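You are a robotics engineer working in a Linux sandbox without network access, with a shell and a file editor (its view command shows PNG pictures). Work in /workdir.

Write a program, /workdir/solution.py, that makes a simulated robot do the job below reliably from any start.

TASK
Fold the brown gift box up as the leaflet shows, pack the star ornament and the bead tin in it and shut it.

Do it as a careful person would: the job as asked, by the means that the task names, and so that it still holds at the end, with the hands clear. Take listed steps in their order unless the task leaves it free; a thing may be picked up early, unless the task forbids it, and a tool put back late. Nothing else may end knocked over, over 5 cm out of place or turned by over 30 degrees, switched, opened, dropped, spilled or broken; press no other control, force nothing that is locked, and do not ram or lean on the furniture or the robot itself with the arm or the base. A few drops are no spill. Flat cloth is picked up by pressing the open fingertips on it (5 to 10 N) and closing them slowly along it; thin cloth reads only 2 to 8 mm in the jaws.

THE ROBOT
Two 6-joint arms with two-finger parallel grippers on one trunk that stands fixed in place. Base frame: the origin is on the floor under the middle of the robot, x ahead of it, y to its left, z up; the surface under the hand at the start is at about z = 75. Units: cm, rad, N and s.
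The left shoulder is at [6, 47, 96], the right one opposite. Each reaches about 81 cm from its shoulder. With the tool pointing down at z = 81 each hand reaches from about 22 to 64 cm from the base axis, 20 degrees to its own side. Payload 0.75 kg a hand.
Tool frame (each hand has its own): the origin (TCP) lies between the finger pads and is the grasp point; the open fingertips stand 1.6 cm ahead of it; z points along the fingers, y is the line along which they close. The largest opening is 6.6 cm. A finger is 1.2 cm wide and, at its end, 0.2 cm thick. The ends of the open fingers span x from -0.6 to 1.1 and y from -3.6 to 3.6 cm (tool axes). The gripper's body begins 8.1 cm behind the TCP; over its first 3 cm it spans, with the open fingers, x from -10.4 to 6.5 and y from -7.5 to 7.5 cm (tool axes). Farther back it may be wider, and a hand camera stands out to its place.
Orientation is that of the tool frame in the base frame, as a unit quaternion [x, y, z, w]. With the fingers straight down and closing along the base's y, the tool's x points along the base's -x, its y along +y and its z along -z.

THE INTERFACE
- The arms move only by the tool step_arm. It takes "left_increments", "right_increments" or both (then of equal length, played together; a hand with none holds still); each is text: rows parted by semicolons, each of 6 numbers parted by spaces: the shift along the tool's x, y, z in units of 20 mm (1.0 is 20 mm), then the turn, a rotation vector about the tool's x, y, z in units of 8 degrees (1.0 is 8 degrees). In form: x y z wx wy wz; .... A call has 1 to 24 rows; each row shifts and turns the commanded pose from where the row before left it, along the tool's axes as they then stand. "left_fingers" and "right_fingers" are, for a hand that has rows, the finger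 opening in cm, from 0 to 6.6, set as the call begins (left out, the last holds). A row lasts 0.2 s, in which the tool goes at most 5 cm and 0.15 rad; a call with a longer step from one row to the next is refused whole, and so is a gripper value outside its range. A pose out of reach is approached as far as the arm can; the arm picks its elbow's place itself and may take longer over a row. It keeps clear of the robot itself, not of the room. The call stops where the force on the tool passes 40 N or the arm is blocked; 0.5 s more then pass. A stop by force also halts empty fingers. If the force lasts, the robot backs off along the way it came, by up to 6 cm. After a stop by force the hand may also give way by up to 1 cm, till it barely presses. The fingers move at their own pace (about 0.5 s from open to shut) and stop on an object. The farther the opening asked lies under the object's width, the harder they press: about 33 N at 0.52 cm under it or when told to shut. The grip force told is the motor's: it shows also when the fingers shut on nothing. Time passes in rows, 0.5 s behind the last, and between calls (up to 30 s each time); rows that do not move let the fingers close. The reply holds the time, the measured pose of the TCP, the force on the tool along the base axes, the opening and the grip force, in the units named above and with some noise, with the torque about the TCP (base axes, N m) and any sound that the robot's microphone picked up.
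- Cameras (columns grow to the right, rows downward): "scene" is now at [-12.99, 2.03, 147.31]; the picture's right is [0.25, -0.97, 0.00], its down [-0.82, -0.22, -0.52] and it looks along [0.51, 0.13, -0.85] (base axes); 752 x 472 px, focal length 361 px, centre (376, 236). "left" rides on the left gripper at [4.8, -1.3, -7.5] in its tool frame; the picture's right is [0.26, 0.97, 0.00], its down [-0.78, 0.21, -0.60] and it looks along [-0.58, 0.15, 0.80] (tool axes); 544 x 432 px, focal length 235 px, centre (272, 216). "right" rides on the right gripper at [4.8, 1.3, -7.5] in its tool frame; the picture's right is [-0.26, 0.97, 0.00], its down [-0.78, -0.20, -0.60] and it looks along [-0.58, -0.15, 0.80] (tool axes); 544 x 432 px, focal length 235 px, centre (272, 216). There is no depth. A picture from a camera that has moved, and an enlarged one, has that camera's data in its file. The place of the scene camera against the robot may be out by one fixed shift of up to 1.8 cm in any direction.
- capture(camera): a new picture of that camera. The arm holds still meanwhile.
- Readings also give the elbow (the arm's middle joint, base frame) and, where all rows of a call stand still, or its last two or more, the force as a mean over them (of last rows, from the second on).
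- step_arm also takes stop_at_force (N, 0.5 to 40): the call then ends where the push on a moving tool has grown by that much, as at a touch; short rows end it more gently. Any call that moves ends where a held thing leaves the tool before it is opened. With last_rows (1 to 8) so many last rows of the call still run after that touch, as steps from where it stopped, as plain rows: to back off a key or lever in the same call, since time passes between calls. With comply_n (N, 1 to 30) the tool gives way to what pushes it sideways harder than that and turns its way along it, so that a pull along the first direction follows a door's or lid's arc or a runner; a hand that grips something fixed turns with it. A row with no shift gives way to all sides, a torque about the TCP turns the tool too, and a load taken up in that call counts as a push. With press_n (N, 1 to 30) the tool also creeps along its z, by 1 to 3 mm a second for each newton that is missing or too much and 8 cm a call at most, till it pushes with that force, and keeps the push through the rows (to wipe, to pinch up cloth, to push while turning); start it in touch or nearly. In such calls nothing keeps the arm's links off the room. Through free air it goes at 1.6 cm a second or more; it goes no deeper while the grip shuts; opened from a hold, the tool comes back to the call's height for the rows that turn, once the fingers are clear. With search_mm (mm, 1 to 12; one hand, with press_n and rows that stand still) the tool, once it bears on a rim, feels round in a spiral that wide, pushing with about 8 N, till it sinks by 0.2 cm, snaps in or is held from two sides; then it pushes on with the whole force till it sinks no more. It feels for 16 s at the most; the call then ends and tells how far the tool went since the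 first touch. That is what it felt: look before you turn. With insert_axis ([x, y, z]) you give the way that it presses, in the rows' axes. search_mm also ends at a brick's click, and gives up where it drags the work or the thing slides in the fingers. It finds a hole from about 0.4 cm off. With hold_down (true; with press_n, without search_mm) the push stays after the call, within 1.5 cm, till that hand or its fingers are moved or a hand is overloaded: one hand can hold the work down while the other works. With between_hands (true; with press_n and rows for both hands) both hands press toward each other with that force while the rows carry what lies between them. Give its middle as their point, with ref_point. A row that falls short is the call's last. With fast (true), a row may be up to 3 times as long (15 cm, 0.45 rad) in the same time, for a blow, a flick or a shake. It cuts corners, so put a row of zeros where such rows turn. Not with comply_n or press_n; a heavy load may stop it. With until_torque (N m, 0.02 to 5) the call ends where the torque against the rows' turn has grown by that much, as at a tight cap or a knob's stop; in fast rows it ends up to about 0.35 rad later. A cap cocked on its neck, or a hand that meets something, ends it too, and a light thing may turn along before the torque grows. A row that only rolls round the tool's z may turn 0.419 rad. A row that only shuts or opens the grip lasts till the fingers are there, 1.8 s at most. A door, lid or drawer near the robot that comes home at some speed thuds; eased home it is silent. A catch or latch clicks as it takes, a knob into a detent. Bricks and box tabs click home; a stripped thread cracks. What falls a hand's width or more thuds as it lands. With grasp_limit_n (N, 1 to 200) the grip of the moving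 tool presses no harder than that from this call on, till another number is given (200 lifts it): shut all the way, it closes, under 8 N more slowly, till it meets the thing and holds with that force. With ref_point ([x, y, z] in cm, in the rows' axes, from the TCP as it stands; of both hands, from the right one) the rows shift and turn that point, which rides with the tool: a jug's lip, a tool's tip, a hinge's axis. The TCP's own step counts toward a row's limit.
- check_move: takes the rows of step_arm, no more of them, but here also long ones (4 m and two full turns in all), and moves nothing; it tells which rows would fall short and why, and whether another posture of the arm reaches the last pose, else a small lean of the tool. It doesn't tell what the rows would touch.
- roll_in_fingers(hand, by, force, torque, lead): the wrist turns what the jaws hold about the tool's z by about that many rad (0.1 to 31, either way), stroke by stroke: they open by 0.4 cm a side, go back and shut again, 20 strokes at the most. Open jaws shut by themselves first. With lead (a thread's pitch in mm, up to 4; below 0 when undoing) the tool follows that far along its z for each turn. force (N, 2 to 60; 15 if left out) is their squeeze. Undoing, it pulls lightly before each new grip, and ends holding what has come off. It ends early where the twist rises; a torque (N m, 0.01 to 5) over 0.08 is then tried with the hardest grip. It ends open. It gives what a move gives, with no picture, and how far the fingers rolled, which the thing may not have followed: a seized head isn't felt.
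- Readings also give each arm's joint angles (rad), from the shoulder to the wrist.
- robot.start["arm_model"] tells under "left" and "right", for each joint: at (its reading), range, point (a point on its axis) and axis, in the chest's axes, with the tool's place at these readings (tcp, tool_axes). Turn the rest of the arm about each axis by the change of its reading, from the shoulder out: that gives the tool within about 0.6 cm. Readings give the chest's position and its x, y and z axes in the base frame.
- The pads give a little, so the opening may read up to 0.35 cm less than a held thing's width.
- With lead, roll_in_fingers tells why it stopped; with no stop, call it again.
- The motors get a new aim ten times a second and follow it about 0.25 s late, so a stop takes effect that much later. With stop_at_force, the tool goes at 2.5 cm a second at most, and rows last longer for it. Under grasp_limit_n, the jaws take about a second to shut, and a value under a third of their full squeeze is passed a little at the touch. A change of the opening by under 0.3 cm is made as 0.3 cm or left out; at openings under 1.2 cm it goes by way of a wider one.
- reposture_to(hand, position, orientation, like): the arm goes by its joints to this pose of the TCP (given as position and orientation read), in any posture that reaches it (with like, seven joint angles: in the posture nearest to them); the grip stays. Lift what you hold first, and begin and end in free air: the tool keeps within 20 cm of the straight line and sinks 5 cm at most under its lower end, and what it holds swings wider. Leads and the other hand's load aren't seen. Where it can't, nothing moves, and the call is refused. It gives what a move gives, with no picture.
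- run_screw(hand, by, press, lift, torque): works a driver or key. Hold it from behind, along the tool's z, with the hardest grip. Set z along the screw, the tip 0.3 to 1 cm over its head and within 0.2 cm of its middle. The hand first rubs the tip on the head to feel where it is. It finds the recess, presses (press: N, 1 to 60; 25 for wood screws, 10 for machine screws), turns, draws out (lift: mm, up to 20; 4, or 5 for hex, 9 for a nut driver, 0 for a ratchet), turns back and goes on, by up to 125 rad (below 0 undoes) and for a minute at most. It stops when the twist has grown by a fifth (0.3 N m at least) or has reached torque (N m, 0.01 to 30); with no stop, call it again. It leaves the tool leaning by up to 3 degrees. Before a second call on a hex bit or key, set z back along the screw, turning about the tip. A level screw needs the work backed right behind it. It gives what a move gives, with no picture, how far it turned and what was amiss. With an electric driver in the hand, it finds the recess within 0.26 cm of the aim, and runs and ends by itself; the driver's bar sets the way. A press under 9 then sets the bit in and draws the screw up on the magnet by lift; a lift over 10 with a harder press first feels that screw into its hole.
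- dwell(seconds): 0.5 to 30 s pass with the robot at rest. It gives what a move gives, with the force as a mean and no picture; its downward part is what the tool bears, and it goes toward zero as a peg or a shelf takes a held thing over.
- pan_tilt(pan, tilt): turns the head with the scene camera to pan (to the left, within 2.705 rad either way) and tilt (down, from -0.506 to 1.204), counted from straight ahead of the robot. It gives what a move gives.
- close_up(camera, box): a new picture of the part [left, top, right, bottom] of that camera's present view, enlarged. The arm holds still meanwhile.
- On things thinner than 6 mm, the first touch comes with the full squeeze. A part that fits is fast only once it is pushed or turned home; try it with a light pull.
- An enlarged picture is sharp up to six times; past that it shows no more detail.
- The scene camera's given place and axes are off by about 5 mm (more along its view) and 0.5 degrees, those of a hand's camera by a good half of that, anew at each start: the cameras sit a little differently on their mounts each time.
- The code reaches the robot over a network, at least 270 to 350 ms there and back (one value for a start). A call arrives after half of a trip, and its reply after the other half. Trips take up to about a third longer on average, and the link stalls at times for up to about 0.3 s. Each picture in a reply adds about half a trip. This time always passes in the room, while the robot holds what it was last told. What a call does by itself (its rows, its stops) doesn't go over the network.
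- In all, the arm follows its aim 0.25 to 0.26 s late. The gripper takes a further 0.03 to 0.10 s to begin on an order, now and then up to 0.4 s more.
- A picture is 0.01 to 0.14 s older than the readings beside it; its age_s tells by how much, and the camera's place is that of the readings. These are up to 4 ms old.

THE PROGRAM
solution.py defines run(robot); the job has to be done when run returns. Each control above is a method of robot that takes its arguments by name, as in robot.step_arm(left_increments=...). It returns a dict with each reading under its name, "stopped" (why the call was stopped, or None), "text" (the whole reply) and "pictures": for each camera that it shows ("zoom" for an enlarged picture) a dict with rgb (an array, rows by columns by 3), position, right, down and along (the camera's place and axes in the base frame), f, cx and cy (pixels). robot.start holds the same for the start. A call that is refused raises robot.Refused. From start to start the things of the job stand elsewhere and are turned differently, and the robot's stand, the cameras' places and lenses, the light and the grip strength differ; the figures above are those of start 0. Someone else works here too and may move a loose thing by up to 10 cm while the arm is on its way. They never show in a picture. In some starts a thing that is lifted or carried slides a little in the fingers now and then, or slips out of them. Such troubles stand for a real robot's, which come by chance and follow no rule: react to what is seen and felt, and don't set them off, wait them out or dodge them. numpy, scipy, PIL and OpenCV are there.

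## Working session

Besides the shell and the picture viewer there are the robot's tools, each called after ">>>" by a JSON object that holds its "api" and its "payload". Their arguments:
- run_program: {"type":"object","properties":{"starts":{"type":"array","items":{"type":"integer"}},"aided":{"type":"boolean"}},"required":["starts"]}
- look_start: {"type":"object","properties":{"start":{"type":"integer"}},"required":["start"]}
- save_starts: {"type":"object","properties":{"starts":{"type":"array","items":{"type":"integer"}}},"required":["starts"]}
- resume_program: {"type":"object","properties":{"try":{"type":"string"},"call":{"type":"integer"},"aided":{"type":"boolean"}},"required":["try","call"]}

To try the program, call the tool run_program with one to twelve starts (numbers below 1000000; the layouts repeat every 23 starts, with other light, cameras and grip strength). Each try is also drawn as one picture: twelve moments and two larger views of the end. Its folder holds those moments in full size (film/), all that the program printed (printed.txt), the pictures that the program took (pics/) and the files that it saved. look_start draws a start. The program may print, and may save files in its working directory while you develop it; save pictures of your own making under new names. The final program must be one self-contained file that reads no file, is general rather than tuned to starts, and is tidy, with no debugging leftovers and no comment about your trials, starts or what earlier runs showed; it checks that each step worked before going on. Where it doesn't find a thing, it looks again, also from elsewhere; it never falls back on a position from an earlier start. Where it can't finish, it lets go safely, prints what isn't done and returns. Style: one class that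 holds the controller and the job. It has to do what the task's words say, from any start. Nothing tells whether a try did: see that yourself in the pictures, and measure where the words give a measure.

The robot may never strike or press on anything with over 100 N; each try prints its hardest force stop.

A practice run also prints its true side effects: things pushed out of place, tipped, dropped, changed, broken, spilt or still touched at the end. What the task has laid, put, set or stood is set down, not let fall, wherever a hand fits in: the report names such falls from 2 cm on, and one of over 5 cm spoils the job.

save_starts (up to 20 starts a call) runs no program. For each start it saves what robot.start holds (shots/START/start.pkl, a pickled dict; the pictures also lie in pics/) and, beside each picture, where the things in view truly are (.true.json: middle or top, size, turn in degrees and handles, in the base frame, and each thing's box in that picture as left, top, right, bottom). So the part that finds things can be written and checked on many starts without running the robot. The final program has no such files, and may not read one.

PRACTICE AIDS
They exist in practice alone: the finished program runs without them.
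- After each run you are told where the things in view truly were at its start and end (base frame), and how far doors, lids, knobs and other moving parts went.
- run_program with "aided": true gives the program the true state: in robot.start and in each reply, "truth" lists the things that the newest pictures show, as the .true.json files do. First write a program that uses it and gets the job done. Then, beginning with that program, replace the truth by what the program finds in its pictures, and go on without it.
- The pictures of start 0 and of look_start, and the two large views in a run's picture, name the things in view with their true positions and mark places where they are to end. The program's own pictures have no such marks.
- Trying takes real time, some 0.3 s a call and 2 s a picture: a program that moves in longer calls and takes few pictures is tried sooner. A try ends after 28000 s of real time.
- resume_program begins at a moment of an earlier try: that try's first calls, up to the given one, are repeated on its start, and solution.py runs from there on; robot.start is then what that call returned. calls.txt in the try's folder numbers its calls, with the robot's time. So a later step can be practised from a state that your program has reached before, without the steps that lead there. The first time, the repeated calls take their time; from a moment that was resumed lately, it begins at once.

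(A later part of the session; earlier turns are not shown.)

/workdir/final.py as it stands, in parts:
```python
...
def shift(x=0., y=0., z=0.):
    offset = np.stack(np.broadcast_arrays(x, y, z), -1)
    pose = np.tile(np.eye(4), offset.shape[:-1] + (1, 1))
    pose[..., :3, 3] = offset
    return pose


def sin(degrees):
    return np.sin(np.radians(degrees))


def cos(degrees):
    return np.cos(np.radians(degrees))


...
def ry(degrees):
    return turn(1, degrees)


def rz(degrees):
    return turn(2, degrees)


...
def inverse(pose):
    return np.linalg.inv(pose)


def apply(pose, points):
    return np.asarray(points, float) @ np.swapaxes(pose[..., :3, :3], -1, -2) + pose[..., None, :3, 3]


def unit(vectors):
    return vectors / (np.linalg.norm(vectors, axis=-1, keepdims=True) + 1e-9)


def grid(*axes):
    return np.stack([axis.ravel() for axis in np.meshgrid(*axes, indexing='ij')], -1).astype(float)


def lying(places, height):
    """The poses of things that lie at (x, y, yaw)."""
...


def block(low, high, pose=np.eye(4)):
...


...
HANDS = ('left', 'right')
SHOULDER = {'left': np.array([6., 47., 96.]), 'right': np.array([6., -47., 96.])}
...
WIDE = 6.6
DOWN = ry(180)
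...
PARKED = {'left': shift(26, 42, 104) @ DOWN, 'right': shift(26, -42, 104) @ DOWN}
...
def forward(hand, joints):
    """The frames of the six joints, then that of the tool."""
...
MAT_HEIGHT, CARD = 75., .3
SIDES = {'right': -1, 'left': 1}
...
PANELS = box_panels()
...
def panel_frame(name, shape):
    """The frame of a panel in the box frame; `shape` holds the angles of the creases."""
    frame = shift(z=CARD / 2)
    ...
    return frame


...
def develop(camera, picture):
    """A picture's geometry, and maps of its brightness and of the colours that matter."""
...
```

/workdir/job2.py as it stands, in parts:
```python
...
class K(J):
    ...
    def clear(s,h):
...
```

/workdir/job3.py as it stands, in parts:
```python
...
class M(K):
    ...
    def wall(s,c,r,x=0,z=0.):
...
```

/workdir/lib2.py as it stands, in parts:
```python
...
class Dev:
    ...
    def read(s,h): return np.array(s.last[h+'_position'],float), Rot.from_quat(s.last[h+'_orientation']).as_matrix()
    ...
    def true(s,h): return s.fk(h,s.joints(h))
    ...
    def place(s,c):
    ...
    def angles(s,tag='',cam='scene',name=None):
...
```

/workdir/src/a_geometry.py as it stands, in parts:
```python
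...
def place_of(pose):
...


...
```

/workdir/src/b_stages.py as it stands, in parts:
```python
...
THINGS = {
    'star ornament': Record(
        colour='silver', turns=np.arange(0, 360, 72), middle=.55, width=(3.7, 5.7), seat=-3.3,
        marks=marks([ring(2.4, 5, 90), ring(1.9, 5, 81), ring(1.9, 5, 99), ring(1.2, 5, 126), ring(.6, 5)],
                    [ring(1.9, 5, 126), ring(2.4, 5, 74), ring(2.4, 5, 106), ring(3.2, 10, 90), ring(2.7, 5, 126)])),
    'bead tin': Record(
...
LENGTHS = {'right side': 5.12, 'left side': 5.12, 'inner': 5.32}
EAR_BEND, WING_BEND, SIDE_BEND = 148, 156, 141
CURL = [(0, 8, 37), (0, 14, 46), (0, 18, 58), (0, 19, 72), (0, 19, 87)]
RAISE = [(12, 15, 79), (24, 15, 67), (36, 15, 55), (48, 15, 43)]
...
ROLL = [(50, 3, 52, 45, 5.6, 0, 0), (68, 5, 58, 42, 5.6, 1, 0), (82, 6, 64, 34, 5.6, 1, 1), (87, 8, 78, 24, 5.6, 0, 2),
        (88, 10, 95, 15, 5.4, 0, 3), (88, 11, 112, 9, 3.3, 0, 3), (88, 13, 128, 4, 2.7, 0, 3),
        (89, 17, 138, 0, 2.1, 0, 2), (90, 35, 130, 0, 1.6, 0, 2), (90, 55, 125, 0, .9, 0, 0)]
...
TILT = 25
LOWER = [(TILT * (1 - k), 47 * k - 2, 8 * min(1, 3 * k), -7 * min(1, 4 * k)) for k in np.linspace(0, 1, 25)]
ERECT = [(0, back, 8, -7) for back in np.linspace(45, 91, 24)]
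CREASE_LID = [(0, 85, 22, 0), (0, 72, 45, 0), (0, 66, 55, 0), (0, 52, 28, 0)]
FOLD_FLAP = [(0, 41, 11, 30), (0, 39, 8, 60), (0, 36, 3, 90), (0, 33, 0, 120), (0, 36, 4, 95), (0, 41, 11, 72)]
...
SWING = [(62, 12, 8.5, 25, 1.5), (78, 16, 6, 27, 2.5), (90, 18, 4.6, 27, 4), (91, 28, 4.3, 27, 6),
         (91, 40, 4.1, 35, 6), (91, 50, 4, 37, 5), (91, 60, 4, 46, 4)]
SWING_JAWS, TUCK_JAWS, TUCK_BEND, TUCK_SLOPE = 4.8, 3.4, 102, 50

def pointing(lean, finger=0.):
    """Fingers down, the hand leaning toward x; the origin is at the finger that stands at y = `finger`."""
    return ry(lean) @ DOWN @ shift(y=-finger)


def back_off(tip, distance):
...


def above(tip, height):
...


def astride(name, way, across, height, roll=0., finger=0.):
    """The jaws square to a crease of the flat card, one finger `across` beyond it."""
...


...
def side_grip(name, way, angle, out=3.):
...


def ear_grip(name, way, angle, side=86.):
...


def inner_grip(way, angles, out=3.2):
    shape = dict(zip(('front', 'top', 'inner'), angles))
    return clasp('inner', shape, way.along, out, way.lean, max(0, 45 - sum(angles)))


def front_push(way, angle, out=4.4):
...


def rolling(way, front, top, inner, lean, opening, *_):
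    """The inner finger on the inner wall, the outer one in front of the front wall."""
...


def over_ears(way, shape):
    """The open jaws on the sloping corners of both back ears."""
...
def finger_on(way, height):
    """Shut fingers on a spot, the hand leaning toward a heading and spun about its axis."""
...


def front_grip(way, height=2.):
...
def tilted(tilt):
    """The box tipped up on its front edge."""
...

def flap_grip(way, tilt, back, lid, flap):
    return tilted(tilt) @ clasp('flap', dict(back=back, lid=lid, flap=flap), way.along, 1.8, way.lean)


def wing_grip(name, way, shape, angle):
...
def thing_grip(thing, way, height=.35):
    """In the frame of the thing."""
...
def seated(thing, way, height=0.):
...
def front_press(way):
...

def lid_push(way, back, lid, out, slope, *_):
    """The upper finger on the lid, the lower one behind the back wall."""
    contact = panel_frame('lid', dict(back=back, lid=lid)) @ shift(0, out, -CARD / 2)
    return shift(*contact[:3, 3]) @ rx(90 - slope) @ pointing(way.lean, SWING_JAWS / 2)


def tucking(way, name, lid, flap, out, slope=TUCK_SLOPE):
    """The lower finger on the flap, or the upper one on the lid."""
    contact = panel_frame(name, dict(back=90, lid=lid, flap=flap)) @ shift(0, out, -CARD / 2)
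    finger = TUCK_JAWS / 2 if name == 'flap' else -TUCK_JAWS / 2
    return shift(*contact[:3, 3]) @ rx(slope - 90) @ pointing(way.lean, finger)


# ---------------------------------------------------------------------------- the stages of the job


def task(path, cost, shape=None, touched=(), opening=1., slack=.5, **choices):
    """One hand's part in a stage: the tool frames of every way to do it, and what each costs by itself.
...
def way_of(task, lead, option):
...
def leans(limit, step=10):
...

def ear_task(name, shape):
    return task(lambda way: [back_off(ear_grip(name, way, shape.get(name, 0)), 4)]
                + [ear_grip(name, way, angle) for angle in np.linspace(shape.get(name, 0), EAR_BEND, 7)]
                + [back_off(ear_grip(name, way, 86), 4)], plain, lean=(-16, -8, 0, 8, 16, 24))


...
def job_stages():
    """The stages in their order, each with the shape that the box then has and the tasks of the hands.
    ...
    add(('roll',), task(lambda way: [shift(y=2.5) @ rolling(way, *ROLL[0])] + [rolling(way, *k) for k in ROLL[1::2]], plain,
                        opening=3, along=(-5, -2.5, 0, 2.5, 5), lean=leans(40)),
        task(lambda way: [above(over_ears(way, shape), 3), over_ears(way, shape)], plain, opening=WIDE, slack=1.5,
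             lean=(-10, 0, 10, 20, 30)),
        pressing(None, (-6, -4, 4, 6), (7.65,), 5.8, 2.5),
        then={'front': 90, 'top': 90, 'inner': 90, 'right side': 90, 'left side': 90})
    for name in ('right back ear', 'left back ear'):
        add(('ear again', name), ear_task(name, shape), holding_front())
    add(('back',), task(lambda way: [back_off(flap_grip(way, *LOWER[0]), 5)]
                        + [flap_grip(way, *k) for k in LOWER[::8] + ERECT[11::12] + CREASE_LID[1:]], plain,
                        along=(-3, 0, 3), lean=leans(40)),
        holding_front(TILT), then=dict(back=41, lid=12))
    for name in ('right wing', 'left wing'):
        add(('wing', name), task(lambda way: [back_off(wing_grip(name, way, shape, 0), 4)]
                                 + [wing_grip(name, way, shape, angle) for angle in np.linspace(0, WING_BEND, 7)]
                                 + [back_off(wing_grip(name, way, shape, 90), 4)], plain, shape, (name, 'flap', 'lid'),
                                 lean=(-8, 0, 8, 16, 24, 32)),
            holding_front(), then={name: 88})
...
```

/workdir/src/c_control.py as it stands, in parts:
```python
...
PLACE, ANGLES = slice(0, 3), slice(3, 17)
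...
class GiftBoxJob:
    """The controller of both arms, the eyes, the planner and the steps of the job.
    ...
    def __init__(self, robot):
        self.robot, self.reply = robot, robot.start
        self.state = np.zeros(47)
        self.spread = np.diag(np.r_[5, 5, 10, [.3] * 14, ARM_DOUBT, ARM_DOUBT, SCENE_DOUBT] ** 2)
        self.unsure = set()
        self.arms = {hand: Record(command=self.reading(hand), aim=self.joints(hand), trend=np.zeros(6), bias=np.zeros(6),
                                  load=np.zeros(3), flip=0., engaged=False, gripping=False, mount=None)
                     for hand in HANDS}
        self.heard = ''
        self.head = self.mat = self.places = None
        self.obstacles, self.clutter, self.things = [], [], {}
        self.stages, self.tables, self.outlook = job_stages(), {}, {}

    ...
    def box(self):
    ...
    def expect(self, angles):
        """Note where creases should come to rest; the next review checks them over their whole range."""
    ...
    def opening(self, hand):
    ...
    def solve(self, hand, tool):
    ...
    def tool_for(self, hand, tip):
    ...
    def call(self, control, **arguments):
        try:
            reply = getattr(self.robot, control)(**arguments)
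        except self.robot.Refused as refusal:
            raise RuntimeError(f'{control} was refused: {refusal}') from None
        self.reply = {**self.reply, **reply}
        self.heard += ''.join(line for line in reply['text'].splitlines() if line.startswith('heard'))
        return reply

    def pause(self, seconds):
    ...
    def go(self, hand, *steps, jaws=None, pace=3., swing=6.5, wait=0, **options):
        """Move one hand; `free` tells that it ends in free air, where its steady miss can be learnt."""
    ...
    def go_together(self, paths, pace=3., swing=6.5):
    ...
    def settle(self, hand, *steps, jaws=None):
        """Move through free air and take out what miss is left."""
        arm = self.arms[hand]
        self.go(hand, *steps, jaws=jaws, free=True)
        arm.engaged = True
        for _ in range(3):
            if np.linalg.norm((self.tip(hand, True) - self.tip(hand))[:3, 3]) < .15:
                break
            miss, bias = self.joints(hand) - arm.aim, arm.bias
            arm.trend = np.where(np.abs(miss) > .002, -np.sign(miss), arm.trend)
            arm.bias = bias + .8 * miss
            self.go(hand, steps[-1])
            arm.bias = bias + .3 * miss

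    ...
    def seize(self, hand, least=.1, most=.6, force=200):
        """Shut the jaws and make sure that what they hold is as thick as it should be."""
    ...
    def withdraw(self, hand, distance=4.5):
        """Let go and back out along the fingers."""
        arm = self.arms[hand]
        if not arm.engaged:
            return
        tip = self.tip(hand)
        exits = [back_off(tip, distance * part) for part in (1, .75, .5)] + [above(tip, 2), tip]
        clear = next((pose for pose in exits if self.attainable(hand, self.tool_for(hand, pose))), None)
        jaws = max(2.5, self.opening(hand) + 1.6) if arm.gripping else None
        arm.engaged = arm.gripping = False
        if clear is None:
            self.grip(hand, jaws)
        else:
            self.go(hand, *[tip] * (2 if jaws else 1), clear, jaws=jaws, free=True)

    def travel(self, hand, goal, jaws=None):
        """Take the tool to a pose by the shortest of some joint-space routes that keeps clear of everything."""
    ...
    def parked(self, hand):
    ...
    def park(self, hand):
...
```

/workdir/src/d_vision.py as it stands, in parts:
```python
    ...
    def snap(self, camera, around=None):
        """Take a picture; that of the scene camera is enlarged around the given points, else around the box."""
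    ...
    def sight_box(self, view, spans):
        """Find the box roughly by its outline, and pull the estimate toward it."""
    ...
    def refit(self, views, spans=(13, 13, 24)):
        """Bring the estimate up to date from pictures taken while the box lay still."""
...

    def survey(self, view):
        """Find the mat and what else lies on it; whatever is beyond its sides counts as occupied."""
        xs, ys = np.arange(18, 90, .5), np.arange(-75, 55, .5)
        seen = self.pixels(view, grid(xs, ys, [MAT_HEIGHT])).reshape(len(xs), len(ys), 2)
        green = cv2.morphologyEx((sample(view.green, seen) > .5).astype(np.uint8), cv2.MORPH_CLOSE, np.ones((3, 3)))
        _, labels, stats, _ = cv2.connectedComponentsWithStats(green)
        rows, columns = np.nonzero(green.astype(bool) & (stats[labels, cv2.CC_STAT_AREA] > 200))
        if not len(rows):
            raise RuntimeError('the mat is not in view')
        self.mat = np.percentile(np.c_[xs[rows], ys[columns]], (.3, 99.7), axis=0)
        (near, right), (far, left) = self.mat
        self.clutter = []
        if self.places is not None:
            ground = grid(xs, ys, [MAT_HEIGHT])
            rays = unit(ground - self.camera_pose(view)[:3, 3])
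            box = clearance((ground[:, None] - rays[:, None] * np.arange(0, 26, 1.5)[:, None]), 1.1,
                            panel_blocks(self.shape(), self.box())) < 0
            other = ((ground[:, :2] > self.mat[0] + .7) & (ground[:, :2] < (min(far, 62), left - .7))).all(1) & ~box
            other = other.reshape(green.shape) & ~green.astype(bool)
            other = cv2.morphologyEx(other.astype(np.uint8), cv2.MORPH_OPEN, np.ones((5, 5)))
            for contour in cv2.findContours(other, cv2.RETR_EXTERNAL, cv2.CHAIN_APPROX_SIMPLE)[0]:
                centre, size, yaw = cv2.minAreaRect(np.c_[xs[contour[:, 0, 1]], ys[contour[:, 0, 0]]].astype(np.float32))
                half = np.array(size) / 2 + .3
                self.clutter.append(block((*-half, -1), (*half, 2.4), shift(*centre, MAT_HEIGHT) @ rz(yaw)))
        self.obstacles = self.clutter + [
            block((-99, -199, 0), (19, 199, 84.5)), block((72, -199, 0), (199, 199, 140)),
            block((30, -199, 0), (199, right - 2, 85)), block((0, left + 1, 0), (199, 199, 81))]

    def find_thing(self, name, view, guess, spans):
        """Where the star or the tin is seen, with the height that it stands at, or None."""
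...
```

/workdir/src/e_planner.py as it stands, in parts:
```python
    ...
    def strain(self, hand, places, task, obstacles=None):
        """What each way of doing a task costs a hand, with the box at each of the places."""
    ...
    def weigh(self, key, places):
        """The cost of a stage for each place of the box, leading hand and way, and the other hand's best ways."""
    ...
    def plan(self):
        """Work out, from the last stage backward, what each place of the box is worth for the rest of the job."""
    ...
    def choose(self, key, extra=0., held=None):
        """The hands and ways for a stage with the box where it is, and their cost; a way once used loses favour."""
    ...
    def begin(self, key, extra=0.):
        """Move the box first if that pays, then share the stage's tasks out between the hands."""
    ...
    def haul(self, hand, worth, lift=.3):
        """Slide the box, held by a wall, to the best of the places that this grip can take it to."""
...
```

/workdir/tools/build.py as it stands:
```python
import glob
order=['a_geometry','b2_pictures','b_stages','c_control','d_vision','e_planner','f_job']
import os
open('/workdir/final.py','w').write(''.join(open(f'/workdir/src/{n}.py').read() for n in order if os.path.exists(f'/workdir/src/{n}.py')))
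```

```bash
cd /workdir && cat > src/f_job.py <<'EOF'

    # ------------------------------------------------------------------------ what the steps have in common

    def locked(self):
        return self.angle('front') > 80 and self.angle('top', 'inner') > 145

    def review(self):
        """Let go, the hand that came last first, and look at the box from where the hands are and from above."""
        for hand in self.engaged[::-1]:
            self.withdraw(hand)
        views = [self.snap(hand) for hand in HANDS if not self.parked(hand)]
        for hand in HANDS:
            self.park(hand)
        self.refit([self.snap('scene')] + views)

    def insist(self, goal, lack, step, tries=4):
        """Do a step till the pictures show that nothing is lacking; each try earns a little leniency."""
        for tried in range(tries + 1):
            if lack() <= 1.5 * min(tried, 3):
                return
            if tried == tries:
                raise LookupError(goal)
            try:
                step()
            except RuntimeError as trouble:
                print(f'{goal}: {trouble}')
            self.review()

    def reach(self, way, tip, jaws):
        """Bring a hand to where its work begins, and make sure that the box is still where it was."""
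        self.withdraw(way.hand)
        self.arms[way.hand].flip, before = way.flip, self.state[PLACE].copy()
        self.travel(way.hand, self.tool_for(way.hand, tip), jaws)
        view = self.snap(way.hand)
        self.refit([view] if self.engaged else [self.snap('scene'), view])
        if np.abs((self.state[PLACE] - before) / (1.5, 1.5, 5)).max() > 1:
            raise RuntimeError('the box has moved')
        return view

    def take(self, way, grip, jaws=2.5, depth=2.1, thickness=(.1, .6)):
        """Clasp a panel; `grip` gives the tip frame by the estimate as it then stands."""
        self.reach(way, back_off(grip(), depth + 2.5), jaws)
        self.settle(way.hand, back_off(grip(), depth + .7))
        self.go(way.hand, grip(), pace=1.5)
        self.seize(way.hand, *thickness)

    def hold_front(self, way):
        self.take(way, lambda: front_grip(way), depth=3.6, thickness=(.55, 1.3))

    def bear_on(self, way, spot, force):
        self.reach(way, back_off(spot, 5), 0)
        self.settle(way.hand, above(spot, .8))
        self.go(way.hand, spot, (spot, down(force)), pace=1.2)

    def overbend(self, hand, name, grip, top, rest):
        """Card springs back, so take a crease well past its place, let it set there and ease it back."""
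        start = self.angle(name)
        self.expect({name: rest})
        self.go(hand, *[grip(angle) for angle in np.linspace(start, top, 12)])
        self.pause(5)
        self.go(hand, *[grip(angle) for angle in np.linspace(top, rest + 2, 7)])

    # ------------------------------------------------------------------------ the steps

    def look_round(self):
        """Find the mat and the flat box, and learn from it how each arm's readings err."""
        for hand in HANDS:
            self.travel(hand, PARKED[hand], WIDE)
        for pan, tilt in ((-.15, .95), (-.45, .9), (.2, .9), (0, .7)):
            self.call('pan_tilt', pan=pan, tilt=tilt)
            if self.survey():
                self.state[PLACE] = (*self.mat.mean(0), 0)
                if self.sight_box(self.head, (*np.ptp(self.mat, axis=0) / 2 - 8, 180)) > .7:
                    break
        else:
            raise LookupError('find the flat box')
        self.refit([self.snap('scene')])
        self.survey()
        for hand in HANDS:
            self.refit([self.overlook(hand, self.state[PLACE][:2])])
            self.park(hand)
        self.plan()

    def overlook(self, hand, spot):
        """A picture of a spot on the table, taken by a hand from well above."""
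        heading = np.degrees(np.arctan2(*(SHOULDER[hand][:2] - spot)[::-1]))
        poses = (shift(*spot, MAT_HEIGHT) @ rz(heading) @ shift(back, 0, 19) @ ry(back - 10) @ rz(180) @ DOWN
                 for back in range(10, 40, 4))
        self.travel(hand, next((pose for pose in poses if self.solve(hand, pose)[1] > 3), PARKED[hand]), WIDE)
        return self.snap(hand)

    def pinch(self, name, angle, way):
        """Break a crease of the flat card: one finger bears on this side of it, the other prises the edge up."""
        hand, rise, span = way.hand, LENGTHS[name] * sin(angle), LENGTHS[name] * cos(angle)
        jaws, press = span + 1, down(15 if angle > 6 else 20)

        def pivot(height, roll=-2.2, opening=jaws):
            return astride(name, way, -.5, height, roll, -opening / 2)

        self.reach(way, pivot(rise + 3), WIDE)
        self.settle(hand, pivot(rise + 1.1), jaws=jaws)
        self.go(hand, pivot(.3), (pivot(.3), press), pace=.5)
        self.expect({name: .5 * angle + 20})
        rolls = np.r_[np.linspace(-2.2, 2, 9), np.linspace(3, 22, 9), np.linspace(25.6, 40, 5)]
        self.go(hand, *[(pivot(.3 + .004 * max(roll, 0), roll, jaws - .55), press) for roll in rolls],
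                jaws=0, grasp_limit_n=8 if angle < 2.5 else 11)
        self.pause(2.5)
        jaws = min(WIDE, max(jaws, self.opening(hand) + .7))
        self.go(hand, pivot(.6, 40, jaws), pivot(1.5, 32, jaws), pivot(4, 0, jaws), jaws=jaws, free=True)
        self.engaged.remove(hand)

    def gather(self, name, way):
        """Shut the jaws round a side that is partly up, so that it rises between them."""
        self.reach(way, astride(name, way, 2, 6), WIDE)
        hand, angle, length = way.hand, self.angle(name), LENGTHS[name]
        rise, span = length * sin(angle), length * cos(angle)
        foot = astride(name, way, -.4, .3, 0, -span / 2 - .55)
        self.settle(hand, above(foot, rise + .5), jaws=span + 1.1)
        self.go(hand, foot, (foot, down(6)), pace=.7)
        self.expect({name: 50})
        self.arms[hand].gripping = True
        self.go(hand, (astride(name, way, -.2, .3, 0, -span / 2), down(6)), jaws=0, grasp_limit_n=10, wait=3)
        self.go(hand, *[astride(name, way, (length - rise / sin(a) / 2) * cos(a), .25 + .9 * (length * sin(a) - rise))
                        for a in np.linspace(angle, 90, 9)], jaws=0, grasp_limit_n=20, pace=.5, wait=2)
        self.seize(hand)

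    def fold_side(self, name):
        angle, bending = self.angle(name), self.stages['bend', name]
        if angle < 22:
            return self.pinch(name, angle, *self.begin(('pinch', name)))
        if angle < 62:
            way, = self.begin(('pinch', name), bending.table.min(0))
            self.survey()
            self.gather(name, way)
            out = self.tip(way.hand, measured=True)[2, 3] - CARD / 2
            self.haul(way.hand, bending.table[(slice(None), *way.index)] + bending.later)
        else:
            (way,), out = self.begin(('bend', name)), 3.
            self.take(way, lambda: side_grip(name, way, self.angle(name)))
        self.expect({name: 80})
        self.go(way.hand, *[side_grip(name, way, angle, out) for angle in np.linspace(90, 130, 6)],
                (side_grip(name, way, SIDE_BEND, out), down(16)))
        self.pause(5)
        self.go(way.hand, *[side_grip(name, way, angle, out) for angle in np.linspace(130, 82, 7)])
        self.haul(way.hand, bending.later)

    def fold_ear(self, name):
        side = PANELS[name].parent
        if self.locked():
            way, holder = self.begin(('ear again', name))
            self.hold_front(holder)
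        else:
            way, holder = self.begin(('ear', name))
            self.bear_on(holder, finger_on(holder, CARD), 8)
        self.take(way, lambda: ear_grip(name, way, self.angle(name), self.angle(side)))
        upright = max(86, self.angle(side))
        self.overbend(way.hand, name, lambda angle: ear_grip(name, way, angle, upright), EAR_BEND, 86)

    def curl_front(self):
        """Curl the inner wall over, then raise the front wall by it while the other hand keeps the base down."""
        raising = self.stages['raise', ]
        way, = self.begin(('curl',), raising.table.min(0))
        self.survey()
        self.take(way, lambda: inner_grip(way, [self.angle(name) for name in ROLLED]), 2.2, 1.9)
        self.expect(dict(top=15, inner=58))
        self.go(way.hand, *[inner_grip(way, angles) for angles in CURL[:3]], pace=1)
        self.haul(way.hand, raising.table[(slice(None), *way.index)] + raising.later, .1)
        self.go(way.hand, *[(inner_grip(way, angles), down(3)) for angles in CURL[3:]], pace=1)
        self.expect(dict(zip(ROLLED, CURL[-1])))
        _, holder = self.choose(('raise',), held=way)[0]
        self.bear_on(holder, finger_on(holder, CARD), 12)
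        self.expect(dict(front=26, top=3, inner=52))
        self.go(way.hand, *[(inner_grip(way, angles), 5 * face(angles[0])) for angles in RAISE], pace=1)
        self.pause(3.5)
        self.go(way.hand, inner_grip(way, (24, 10, 46)), pace=1)
        self.withdraw(way.hand)

    def push_front(self):
        """Push the front wall upright from below, so that its crease sets further."""
        way, holder = self.begin(('push',))
        self.bear_on(holder, finger_on(holder, CARD), 12)
        self.reach(way, above(front_push(way, max(self.angle('front') - 8, 9), 8.9), 3), 0)
        start = self.angle('front')
        under = max(start - 8, 9)
        self.settle(way.hand, front_push(way, under, 7.9), front_push(way, under, 5.9))
        self.expect(dict(front=49))
        self.go(way.hand, front_push(way, under), *[(front_push(way, angle), force * face(angle)) for angle, force
                                                    in zip(np.linspace(start, 86, 8), (1, 4, 5, 5, 5, 5, 5, 5))], pace=1)
        self.pause(4)
        self.go(way.hand, (front_push(way, 70), 3 * face(70)), front_push(way, 55), front_push(way, 40), front_push(way, 40, 7.9))

    def stand_sides(self, way):
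        """Hold both sides upright: the jaws bear on the back ears' sloping corners and squeeze them together."""
        self.reach(way, above(over_ears(way, self.shape()), 4), WIDE)
        corners, lean = over_ears(way, self.shape()), 92 - self.angle('left side', 'right side') / 2
        self.settle(way.hand, above(corners, .8))
        self.go(way.hand, corners, (corners, down(14)), pace=.4, wait=1)
        drift = 0
        for sink in 4.6 * np.radians(np.linspace(0, lean, int(max(lean, 0) / 3) + 2)[1:]):
            drift += .7 * (self.tip(way.hand, measured=True) - corners)[1, 3]
            self.go(way.hand, (shift(0, -drift, -sink) @ corners, down(14)), jaws=WIDE - 2 * sink, wait=2, grasp_limit_n=7)
        self.expect({'left side': 90, 'right side': 90})

    def roll_front(self):
        """Roll the inner wall over the ears, squeeze it against the front wall and press its tabs home."""
        way, clamp, presser = self.begin(('roll',))
        self.stand_sides(clamp)
        self.reach(way, shift(0, 2.5, .5) @ rolling(way, *ROLL[0]), ROLL[0][4])
        self.settle(way.hand, shift(y=1.2) @ rolling(way, *ROLL[0]))
        self.expect(dict(zip(ROLLED, ROLL[-1])))
        self.arms[way.hand].gripping = True
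        for step in ROLL:
            *_, jaws, inward, downward = step
            self.go(way.hand, (rolling(way, *step), (0, -inward, -downward)), jaws=jaws, pace=1, swing=4, wait=3, grasp_limit_n=200)
        self.seize(way.hand, .55, 1.7)
        spot = finger_on(presser, 5.8)
        self.reach(presser, above(spot, 2.5), 0)
        self.settle(presser.hand, above(spot, .7))
        self.expect(dict.fromkeys(ROLLED, 90))
        self.go(presser.hand, spot, (above(spot, -.4), down(15)), wait=1)
        self.go(way.hand, (above(self.tip(way.hand), -.3), down(6)), jaws=0, grasp_limit_n=11, wait=4)
        for force in (22, 30):
            self.go(presser.hand, (above(spot, -.4), down(force)), wait=4)

    def fold_front(self):
        if self.angle('front') < 16:
            self.curl_front()
        elif self.angle('front') < 42:
            self.push_front()
        else:
            self.roll_front()

    def fold_back(self):
        """One hand tips the box so that the other can take the flap, and by it raises the back wall and creases the lid."""
        way, holder = self.begin(('back',))
        hand, first = way.hand, lowering(*(self.angle(name) for name in ('back', 'lid', 'flap')))
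        self.hold_front(holder)
        grip = self.tip(holder.hand)
        self.arms[hand].flip = way.flip
        self.travel(hand, self.tool_for(hand, back_off(flap_grip(way, *first[0]), 7)), 6.4)
        self.expect(dict(back=41, lid=12, flap=0))
        try:
            self.go(holder.hand, *[tilted(tilt) @ grip for tilt in np.linspace(0, first[0][0], 6)], swing=4)
            self.settle(hand, back_off(flap_grip(way, *first[0]), 3.7))
            self.go(hand, flap_grip(way, *first[0]), pace=1.5)
            self.seize(hand)
            self.go_together({hand: [flap_grip(way, *angles) for angles in first],
                              holder.hand: [tilted(angles[0]) @ grip for angles in first]}, 9, 20)
        except RuntimeError:
            self.withdraw(hand)
            self.go(holder.hand, grip, swing=3)
            raise
        for path in (ERECT, CREASE_LID[:-1]):
            self.go(hand, *[flap_grip(way, *angles) for angles in path], pace=2.5)
            self.pause(4)
        self.go(hand, flap_grip(way, *CREASE_LID[-1]), pace=2.5)

    def fold_wing(self, name):
        way, holder = self.begin(('wing', name))
        self.hold_front(holder)
        self.take(way, lambda: wing_grip(name, way, self.shape(), self.angle(name)), 3, 1.6)
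        self.overbend(way.hand, name, lambda angle: wing_grip(name, way, self.shape(), angle), WING_BEND, 88)

    def fold_flap(self):
        way, holder = self.begin(('flap',))
        self.hold_front(holder)
        self.take(way, lambda: flap_grip(way, 0, *(self.angle(name) for name in ('back', 'lid', 'flap'))), 3, 2.4)
        ahead = [angles for angles in FOLD_FLAP[:4] if angles[3] > self.angle('flap')]
        self.expect(dict(back=39, lid=13, flap=65))
        self.go(way.hand, *[flap_grip(way, *angles) for angles in ahead], pace=2)
        self.pause(4)
        self.go(way.hand, *[flap_grip(way, *angles) for angles in FOLD_FLAP[4:]], pace=2)

    def seek(self, name):
        """Look for a thing all over the mat: from the head, then in the box and round it with the hands."""
        self.survey()
        middle, spans = (*self.mat.mean(0), 0), np.ptp(self.mat, axis=0) / 2 + 4
        found = self.find_thing(name, self.snap('scene', grid(*(self.mat.T + (-5, 5)), [MAT_HEIGHT])), middle, spans)
        for hand, aside in (('left', 0), ('left', 20), ('right', -20)):
            if found is None:
                found = self.find_thing(name, self.overlook(hand, self.state[PLACE][:2] + (0, aside)), middle, spans)
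                self.park(hand)
        if found is None:
            raise RuntimeError('it is not to be seen')
        self.things[name] = found
        return lying(found.place, found.height)

    def packed(self, name):
        found = self.things.get(name)
        return found is not None and np.abs(apply(inverse(self.box()), [(*found.place[:2], 0)])[0, :2]).max() < 6

    def pack(self, name):
        thing, pose = THINGS[name], self.seek(name)
        if self.packed(name):
            return
        fixed = self.obstacles[len(self.clutter):]
        effort = [self.strain(hand, self.state[None, PLACE], fetching(thing, inverse(self.box()) @ pose), fixed).min() for hand in HANDS]
        self.begin(('seat', name), np.array(effort)[:, None])
        fetch = fetching(thing, inverse(self.box()) @ pose, self.shape())
        costs = np.vstack([self.strain(hand, self.state[None, PLACE], fetch, fixed) for hand in HANDS])
        way = way_of(fetch, *np.unravel_index(costs.argmin(), costs.shape))
        hand, found = way.hand, self.things[name]

        def grip():
            return inverse(self.box()) @ lying(found.place, found.height) @ thing_grip(thing, way)

        view = self.reach(way, back_off(grip(), 7), WIDE)
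        for _ in range(2):
            before, found = found, self.find_thing(name, view, found.place, (11, 11))
            if found is None or np.linalg.norm((found.place - before.place)[:2]) > 2.5:
                raise RuntimeError('it has moved')
            self.settle(hand, above(grip(), 2.6))
            view = self.snap(hand)
        self.go(hand, grip(), pace=1.2)
        self.seize(hand, *thing.width, force=14)
        self.go(hand, above(grip(), 2.5), pace=1.5)
        self.seize(hand, *thing.width, force=14)
        self.go(hand, above(grip(), 6.2), seated(thing, way, 6.3), pace=2)
        self.settle(hand, seated(thing, way, 1.2))
        self.go(hand, seated(thing, way), (seated(thing, way), down(4)), pace=.6)
        self.grip(hand, self.opening(hand) + .9)
        self.go(hand, above(self.tip(hand), 6), free=True)
        self.engaged.remove(hand)
        self.arms[hand].gripping = False
        seat = place_of(self.box() @ shift(thing.seat, -.2))
        self.things[name] = self.find_thing(name, self.snap(hand), seat, (4, 4))

    def swing_lid(self, way, presser):
        """With the front wall held down, push the back wall upright and the lid over, till the wings have entered."""
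        self.bear_on(presser, front_press(presser), 16)

        def first():
            return self.angle('back'), self.angle('lid'), 11, self.angle('back', 'lid') - 32, 0

        self.reach(way, shift(*-3.5 * -face(-first()[3] - 32) * (1, -1, -1)) @ lid_push(way, *first()), SWING_JAWS)
        self.settle(way.hand, shift(*-.8 * face(-first()[3] - 32)) @ lid_push(way, *first()))
        path = [first()] + [step for step in SWING if step[0] + step[1] > self.angle('back', 'lid') + 8]
        self.expect(dict(back=90, lid=58))
        steps = [(lid_push(way, *step), step[4] * face(-step[0] - step[1])) for step in path]
        self.go(way.hand, *steps, pace=.6)
        tip, force = steps[-1]
        self.go(way.hand, (tip, force - (0, 1.5, 0)))
        return tip, force - (0, 1.5, 0)

    def tuck_flap(self, way, pusher, push):
        """One finger curls the flap in while the other draws the lid down after it; the pushing hand backs them."""
        self.go(way.hand, front_press(self.presser), shift(0, 3.7, 3) @ front_press(self.presser))
        self.engaged.remove(way.hand)

        def off_flap(distance):
            shape = dict(back=90, lid=self.angle('lid'), flap=self.angle('flap'))
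            return shift(*-distance * panel_frame('flap', shape)[:3, 2]) @ tucking(way, 'flap', shape['lid'], shape['flap'], 2.3)

        self.reach(way, off_flap(3), TUCK_JAWS)
        self.settle(way.hand, off_flap(1))
        lid, flap = self.angle('lid'), self.angle('flap')
        path = [(lid, angle, 2.3) for angle in np.linspace(flap, TUCK_BEND, 3)]
        path += [(angle, TUCK_BEND, (TUCK_JAWS * sin(angle + TUCK_SLOPE) - .19) / sin(TUCK_BEND))
                 for angle in (62, 68, 73, 77, 80) if angle > lid]
        self.expect(dict(lid=88, flap=90))
        for step in path:
            force = tuck_force(*step, flap) + down(2 * (step[0] > lid))
            self.go_together({way.hand: [(tucking(way, 'flap', *step), force)],
                              pusher.hand: [(push[0], push[1] - (0, .8 * force[1], 0))]}, pace=.5)
        self.go_together({way.hand: [(tucking(way, 'lid', 80, 0, 12.94, 60), down(2)), (tucking(way, 'lid', 81, 0, 12.94, 75), down(3))],
                          pusher.hand: [push]}, swing=3)
        self.go(way.hand, (tucking(way, 'lid', 86, 0, 12.94, 75), down(4)), pace=.5, wait=2)
        self.go(way.hand, (tucking(way, 'lid', 90, 0, 12.94, 75), down(5)), pace=.5, wait=8)

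    def shut(self):
        way, self.presser, tucker = self.begin(('shut',))
        self.tuck_flap(tucker, way, self.swing_lid(way, self.presser))

    # ------------------------------------------------------------------------ the job

    def do_job(self):
        for side in SIDES:
            name = f'{side} side'
            self.insist(f'fold the {name} up', lambda: 77 - self.angle(name), lambda: self.fold_side(name), 9)
        for name in ('right back ear', 'left back ear'):
            self.insist(f'fold the {name} in', lambda: 82 - self.angle(name), lambda: self.fold_ear(name))
        self.insist('break the crease of the inner wall', lambda: 25 - self.angle(*ROLLED),
                    lambda: self.pinch('inner', self.angle(*ROLLED), *self.begin(('pinch', 'inner'))), 7)
        for name in ('right front ear', 'left front ear'):
            self.insist(f'fold the {name} in', lambda: 82 - self.angle(name), lambda: self.fold_ear(name))
        self.insist('fold the front wall up and roll it in', lambda: BARRED * (not self.locked()), self.fold_front, 9)
        for name in ('right back ear', 'left back ear'):
            self.insist(f'fold the {name} in', lambda: 84 - self.angle(name), lambda: self.fold_ear(name))
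        self.insist('fold the back wall up', lambda: 33 - self.angle('back'), self.fold_back)
        for name in ('right wing', 'left wing'):
            self.insist(f'fold the {name} in', lambda: 85 - self.angle(name), lambda: self.fold_wing(name))
        self.insist('fold the flap in', lambda: 58 - self.angle('flap'), self.fold_flap)
        for name in THINGS:
            self.insist(f'pack the {name}', lambda: BARRED * (not self.packed(name)), lambda: self.pack(name), 7)
        self.insist('shut the lid', lambda: 176 - self.angle('back', 'lid'), self.shut, 5)

    def let_go(self):
        for hand in dict.fromkeys(self.engaged[::-1] + list(HANDS)):
            try:
                self.park(hand)
            except RuntimeError as trouble:
                print(f'The {hand} hand could not be parked: {trouble}.')

    def run(self):
        try:
            self.look_round()
            self.do_job()
            print('The box is folded, packed and shut.')
        except (LookupError, RuntimeError) as trouble:
            print(f'Not done, nor what comes after it: {trouble}.')
        self.let_go()


def run(robot):
    GiftBoxJob(robot).run()
EOF
python - <<'EOF'
p='/workdir/src/b_stages.py'; s=open(p).read()
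s=s.replace('''def pointing(lean''','''def down(force):
    return np.array([0., 0., -force])


def face(angle):
    """The normal of a panel that has risen by this much from the front of the box; negative angles are for its back."""
    return np.array([0., -sin(angle), cos(angle)])


def pointing(lean''')
s=s.replace('''EAR_BEND, WING''','''ROLLED = ('front', 'top', 'inner')
EAR_BEND, WING''')
s=s.replace("shape = dict(zip(('front', 'top', 'inner'), angles))","shape = dict(zip(ROLLED, angles))")
s=s.replace('''LOWER = [(TILT * (1 - k), 47 * k - 2, 8 * min(1, 3 * k), -7 * min(1, 4 * k)) for k in np.linspace(0, 1, 25)]
''','')
s=s.replace('''def flap_grip(way''','''def lowering(back=0., lid=0., flap=0.):
    """The box sinks back from its tilt while the flap stays up, which begins to raise the back wall."""
    tilt = max(0, TILT - back - .8 * lid)
    return [(tilt * (1 - k), back - 2 + (47 - back) * k, lid + (8 - lid) * min(1, 3 * k), flap - (7 + flap) * min(1, 4 * k))
            for k in np.linspace(0, 1, 24)]


def flap_grip(way''')
s=s.replace("flap_grip(way, *LOWER[0])","flap_grip(way, *lowering()[0])").replace("LOWER[::8]","lowering()[::7]")
s=s.replace('''def lid_push(way, back, lid, out, slope, *_):
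    """The upper finger on the lid, the lower one behind the back wall."""
    contact = panel_frame('lid', dict(back=back, lid=lid)) @ shift(0, out, -CARD / 2)''','''def lid_push(way, back, lid, out, slope, *_, gap=0.):
    """The upper finger on the lid, the lower one behind the back wall."""
    contact = panel_frame('lid', dict(back=back, lid=lid)) @ shift(0, out, -CARD / 2 - gap)''')
s=s.replace('''def tucking(way, name, lid, flap, out, slope=TUCK_SLOPE):
    """The lower finger on the flap, or the upper one on the lid."""
    contact = panel_frame(name, dict(back=90, lid=lid, flap=flap)) @ shift(0, out, -CARD / 2)''','''def tucking(way, name, lid, flap, out, slope=TUCK_SLOPE, gap=0.):
    """The lower finger on the flap, or the upper one on the lid."""
    contact = panel_frame(name, dict(back=90, lid=lid, flap=flap)) @ shift(0, out, -CARD / 2 - gap)''')
s=s.replace('''# ---------------------------------------------------------------------------- the stages of the job
''','''def tuck_force(lid, flap, out, rest):
    """The push that bends the flap from its rest; it aims at the lid's hinge, so that the lid stays."""
    frame = panel_frame('flap', dict(back=90, lid=lid, flap=flap))
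    aim = unit(panel_frame('lid', dict(back=90))[:3, 3] - apply(frame, [(0, out, 0)])[0])
    return aim * .42 * max(0, flap - rest) / out / (aim @ frame[:3, 2])


# ---------------------------------------------------------------------------- the stages of the job
''')
s=s.replace('''def ear_task(name''','''def fetching(thing, pose, shape=None):
    """Take a thing that lies at a pose in the box frame and, if the box's shape is given, set it down in the box."""
    def path(way):
        grip = pose @ thing_grip(thing, way)
        return [back_off(grip, 7), grip, above(grip, 6.2)] + ([seated(thing, way, 6.3), seated(thing, way)] if shape else [])

    return task(path, plain, shape, ('base',), 5.8, turn=thing.turns, lean=leans(40), heading=range(0, 360, 30))


def ear_task(name''')
open(p,'w').write(s)

p='/workdir/src/f_job.py'; s=open(p).read()
s=s.replace('''        self.reach(way, shift(*-3.5 * -face(-first()[3] - 32) * (1, -1, -1)) @ lid_push(way, *first()), SWING_JAWS)
        self.settle(way.hand, shift(*-.8 * face(-first()[3] - 32)) @ lid_push(way, *first()))
''','''        self.reach(way, lid_push(way, *first(), gap=3.5), SWING_JAWS)
        self.settle(way.hand, lid_push(way, *first(), gap=.8))
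''')
s=s.replace('''        self.go(way.hand, (tip, force - (0, 1.5, 0)))
        return''','''        self.go(way.hand, (tip, force - (0, 1.5, 0)))
        self.go(presser.hand, front_press(presser), shift(0, 3.7, 3) @ front_press(presser))
        self.engaged.remove(presser.hand)
        return''')
s=s.replace('''        self.go(way.hand, front_press(self.presser), shift(0, 3.7, 3) @ front_press(self.presser))
        self.engaged.remove(way.hand)

        def off_flap(distance):
            shape = dict(back=90, lid=self.angle('lid'), flap=self.angle('flap'))
            return shift(*-distance * panel_frame('flap', shape)[:3, 2]) @ tucking(way, 'flap', shape['lid'], shape['flap'], 2.3)

        self.reach(way, off_flap(3), TUCK_JAWS)
        self.settle(way.hand, off_flap(1))
        lid, flap = self.angle('lid'), self.angle('flap')
''','''        self.reach(way, tucking(way, 'flap', self.angle('lid'), self.angle('flap'), 2.3, gap=3), TUCK_JAWS)
        lid, flap = self.angle('lid'), self.angle('flap')
        self.settle(way.hand, tucking(way, 'flap', lid, flap, 2.3, gap=1))
''')
s=s.replace('''        way, self.presser, tucker = self.begin(('shut',))
        self.tuck_flap(tucker, way, self.swing_lid(way, self.presser))''','''        way, presser, tucker = self.begin(('shut',))
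        self.tuck_flap(tucker, way, self.swing_lid(way, presser))''')
open(p,'w').write(s)

p='/workdir/src/c_control.py'; s=open(p).read()
s=s.replace("flip=0., engaged=False, gripping=False","flip=0., gripping=False")
s=s.replace("        self.heard = ''\n","        self.engaged = []\n")
s=s.replace('''        self.heard += ''.join(line for line in reply['text'].splitlines() if line.startswith('heard'))\n''','')
s=s.replace("self.stages, self.tables, self.outlook = job_stages(), {}, {}","self.stages = job_stages()")
s=s.replace("        arm.engaged = True\n","        self.engaged += [hand] * (hand not in self.engaged)\n")
s=s.replace("        if not arm.engaged:\n            return\n","        if hand not in self.engaged:\n            return\n")
s=s.replace("        arm.engaged = arm.gripping = False\n","        arm.gripping = False\n        self.engaged.remove(hand)\n")
open(p,'w').write(s)

p='/workdir/src/d_vision.py'; s=open(p).read()
s=s.replace('''    def survey(self, view):
        """Find the mat and what else lies on it; whatever is beyond its sides counts as occupied."""
''','''    def survey(self):
        """Find the mat and what else lies on it; whatever is beyond its sides counts as occupied."""
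        self.head = view = develop('scene', self.call('capture', camera='scene')['pictures']['scene'])
''')
s=s.replace('''        if not len(rows):
            raise RuntimeError('the mat is not in view')
''','''        if not len(rows):
            return False
''')
s=s.replace("        if self.places is not None:\n","        if self.state[PLACE].any():\n")
s=s.replace('''block((0, left + 1, 0), (199, 199, 81))]
''','''block((0, left + 1, 0), (199, 199, 81))]
        return True
''')
open(p,'w').write(s)
EOF
python tools/build.py && python -c "
import final" && python - <<'EOF'
import numpy as np
# old slopes for the last three pushes
import sys; sys.path.insert(0,'/workdir')
from final import *
for b,l,d in ((91,40,4.1),(91,50,4),(91,60,4)):
    P=(panel_frame('lid',dict(back=b,lid=l))@shift(0,d,-.15))[:3,3]; print(P,np.degrees(np.arcsin((P[1]+8.35)/4.8)))
EOF
```

```text
[-6.71618669e-16 -5.48418262e+00  8.45193986e+00] 36.65857373699684
[-6.18034223e-16 -5.04663242e+00  7.89307518e+00] 43.487916405554856
[-5.67631239e-16 -4.63506082e+00  7.32965316e+00] 50.70954029813561
```

```bash
cd /workdir && sed -i 's/(91, 40, 4.1, 35, 6), (91, 50, 4, 37, 5), (91, 60, 4, 46, 4)/(91, 40, 4.1, 37, 6), (91, 50, 4, 43.5, 5), (91, 60, 4, 50.5, 4)/' src/b_stages.py && python tools/build.py && cat > tools/dry.py <<'EOF'
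"""kinematic dry run of final.py with perfect vision: python tools/dry.py starts..."""
import sys,pickle,json,time,os; sys.path.insert(0,'/workdir')
os.environ['OMP_NUM_THREADS']=os.environ['OPENBLAS_NUM_THREADS']='1'
import numpy as np
from final import *
np.set_printoptions(precision=1,suppress=True,linewidth=200)
def truth(s):
    T={}
    for c in ('scene','left','right'):
        t=json.load(open(f'/workdir/shots/{s}/pics/000_{c}.true.json'))
        for k in (t if isinstance(t,list) else t['things']): T[k['name']]=k
    return T
class Robot:
    class Refused(Exception): pass
    def __init__(s,n):
        s.start=pickle.load(open(f'/workdir/shots/{n}/start.pkl','rb')); s.T=truth(n)
        s.now={k:v for k,v in s.start.items() if k!='pictures'}; s.now['text']='time_s'; s.now['stopped']=None; s.t=0; s.calls=0; s.pics=0
    def step_arm(s,**a):
        for h in HANDS:
            if h+'_increments' in a:
                p=np.array(s.now[h+'_position']); R=Rotation.from_quat(s.now[h+'_orientation']); rows=a[h+'_increments'].split(';'); assert len(rows)<=24
                for r in rows:
                    v=np.array(r.split(),float); assert np.linalg.norm(v[:3])<2.5 and np.linalg.norm(v[3:])*8<8.59
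                    p=p+R.apply(2*v[:3]); R=R*Rotation.from_rotvec(np.radians(8*v[3:]))
                s.now[h+'_position']=p.tolist(); s.now[h+'_orientation']=R.as_quat().tolist()
                if h+'_fingers' in a: assert 0<=a[h+'_fingers']<=6.6; s.now[h+'_opening']=max(.2,a[h+'_fingers'])
        s.t+=len(rows)*.2+.85; s.calls+=1; return dict(s.now)
    def capture(s,camera): s.t+=.5; s.pics+=1; return dict(s.now,pictures={camera:s.start['pictures'][camera]})
    def dwell(s,seconds): s.t+=seconds; s.calls+=1; return dict(s.now)
    def pan_tilt(s,**a): return dict(s.now)
V=os.environ.get('V')
class Dry(GiftBoxJob):
    def compensate(s,hand,joints,force):
        super().compensate(hand,joints,force); return forward(hand,joints)[-1]
    def snap(s,*a): s.robot.pics+=1
    def refit(s,*a): s.unsure.clear()
    def seize(s,hand,*a,**k): super().seize(hand,-1,9)
    def survey(s):
        if s.mat is None or not s.clutter:
            keep=s.state.copy(); s.state[PLACE]=0; super().survey(); s.state=keep
            b=s.robot.T['ornament board']; s.clutter=[block((-4.5,-9.5,-1),(4.5,9.5,2.4),shift(*b['centre'][:2],75)@rz(b['yaw']))]
            s.obstacles=s.clutter+s.obstacles
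        return True
    def sight_box(s,*a):
        b=s.robot.T['brown gift box']; s.state[PLACE]=*b['centre'][:2],b['yaw']%360-180; return 1
    def find_thing(s,name,view,guess,spans):
        if spans[0]==4: return Record(place=np.array(guess),height=75.3)
        t=s.robot.T[name]; return Record(place=np.array([*t['centre'][:2],t['yaw']]),height=75.6)
    def plan(s):
        t=time.time(); super().plan(); print(' plan %.0fs'%(time.time()-t),len(s.places),'mat',s.mat.ravel(),'box',s.state[PLACE]); s.worst=[]
    def begin(s,key,extra=0.):
        ways=super().begin(key,extra); c=s.weigh(key,s.state[None,PLACE])[0][0][ways[0].index]; s.worst.append((round(float(c),1),key))
        if V: print('  ',key,s.state[PLACE],'cost %.1f best %.1f'%(c,s.stages[key].table.min()),[' '.join(str(v) for k,v in vars(w).items() if k!='index') for w in ways])
        return ways
    def haul(s,hand,*a):
        p=s.state[PLACE].copy(); super().haul(hand,*a); s.hauls=getattr(s,'hauls',0)+1
        if V: print('   haul',hand,p,'->',s.state[PLACE])
if __name__=='__main__':
    for n in sys.argv[1:]:
        print('start',n); t=time.time(); r=Robot(int(n)); d=Dry(r); d.run()
        print(' robot time %.0f calls %d pics %d real %.0f hauls %d'%(r.t,r.calls,r.pics,time.time()-t,getattr(d,'hauls',0)),'worst',sorted(d.worst)[::-1][:5],flush=True)
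EOF
V=1 timeout 560 python tools/dry.py 0
```

```text
start 0
 plan 67s 1696 mat [ 26.5 -35.   74.   30.5] box [ 42.7  -3.7 -12. ]
   ('pinch', 'right side') [ 42.7  -3.7 -12. ] cost 0.6 best 0.4 ['right -6.0 0.0 0.0']
   ('pinch', 'right side') [ 42.7  -3.7 -12. ] cost 0.7 best 0.4 ['right -3.0 -7.5 0.0']
   ('pinch', 'right side') [ 42.7  -3.7 -12. ] cost 0.8 best 0.4 ['right 0.0 -15.0 0.0']
   haul right [ 42.7  -3.7 -12. ] -> [ 41.5  -3.5 -22.5]
   haul right [ 41.5  -3.5 -22.5] -> [ 41.5  -3.5 -22.5]
   ('pinch', 'left side') [ 41.5  -3.5 -22.5] cost 0.6 best 0.4 ['right 6.0 0.0 180.0']
   ('pinch', 'left side') [ 41.5  -3.5 -22.5] cost 0.6 best 0.4 ['right 3.0 7.5 180.0']
   ('pinch', 'left side') [ 41.5  -3.5 -22.5] cost 0.7 best 0.4 ['right 0.0 15.0 180.0']
   haul right [ 41.5  -3.5 -22.5] -> [ 43.5  -2.  -30. ]
   haul right [ 43.5  -2.  -30. ] -> [ 43.5  -2.  -30. ]
   ('ear', 'right back ear') [ 43.5  -2.  -30. ] cost 0.5 best 0.4 ['right 0.0 0.0', 'left -4.0 17.0 4.0 90.0 0.0 0.0']
   ('ear', 'left back ear') [ 43.5  -2.  -30. ] cost 0.5 best 0.5 ['right 0.0 180.0', 'left -4.0 17.0 4.0 90.0 0.0 0.0']
   ('pinch', 'inner') [ 43.5  -2.  -30. ] cost 1.0 best 0.4 ['left -1.2 -15.0 0.0']
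   ('pinch', 'inner') [ 43.5  -2.  -30. ] cost 1.0 best 0.4 ['left 0.0 -22.5 0.0']
   ('ear', 'right front ear') [ 43.5  -2.  -30. ] cost 0.4 best 0.4 ['left 0.0 0.0', 'right -4.0 -22.0 4.0 180.0 90.0 0.0']
   haul right [ 43.5  -2.  -30. ] -> [45.5 -3.5 37.5]
   ('ear', 'left front ear') [45.5 -3.5 37.5] cost 1.1 best 0.8 ['left 8.0 0.0', 'right -4.0 -15.0 4.0 90.0 0.0 0.0']
   haul right [45.5 -3.5 37.5] -> [ 47.5  -2.  -15. ]
   ('curl',) [ 47.5  -2.  -15. ] cost 0.1 best 0.0 ['left 0.0 0.0 0.0']
   haul left [ 47.5  -2.  -15. ] -> [ 41.5  -0.5 -22.5]
   ('push',) [ 41.5  -0.5 -22.5] cost 0.5 best 0.2 ['left 0.0 0.0 0.0', 'right 0.0 -4.0 4.0 180.0 90.0 0.0']
   haul right [ 41.5  -0.5 -22.5] -> [35.5 -2.   7.5]
   ('roll',) [35.5 -2.   7.5] cost 1.2 best 1.2 ['left 5.0 0.0 0.0', 'right 0.0 180.0', 'right -6.0 7.65 4.0 225.0 135.0 0.0']
   ('back',) [35.5 -2.   7.5] cost 2.2 best 1.7 ['right 3.0 20.0 180.0', 'left 0.0 20.0 0.0']
   ('wing', 'right wing') [35.5 -2.   7.5] cost 0.4 best 0.3 ['right 0.0 180.0', 'left 0.0 0.0 0.0']
   haul left [35.5 -2.   7.5] -> [35.5  2.5 -0. ]
   ('wing', 'left wing') [35.5  2.5 -0. ] cost 0.4 best 0.3 ['right 0.0 180.0', 'left 0.0 0.0 0.0']
   ('flap',) [35.5  2.5 -0. ] cost 0.6 best 0.4 ['right 0.0 10.0 180.0', 'left 0.0 0.0 0.0']
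   ('seat', 'star ornament') [35.5  2.5 -0. ] cost 0.1 best 0.0 ['left 0.0 0.0 330.0 0.0']
   ('seat', 'bead tin') [35.5  2.5 -0. ] cost 0.1 best 0.0 ['left 0.0 0.0 330.0 0.0']
   ('shut',) [35.5  2.5 -0. ] cost 0.3 best 0.2 ['right 0.0 0.0', 'left 0.0 0.0 0.0', 'left 0.0 0.0']
The box is folded, packed and shut.
 robot time 973 calls 348 pics 141 real 117 hauls 9 worst [(2.2, ('back',)), (1.2, ('roll',)), (1.1, ('ear', 'left front ear')), (1.0, ('pinch', 'inner')), (1.0, ('pinch', 'inner'))]
```

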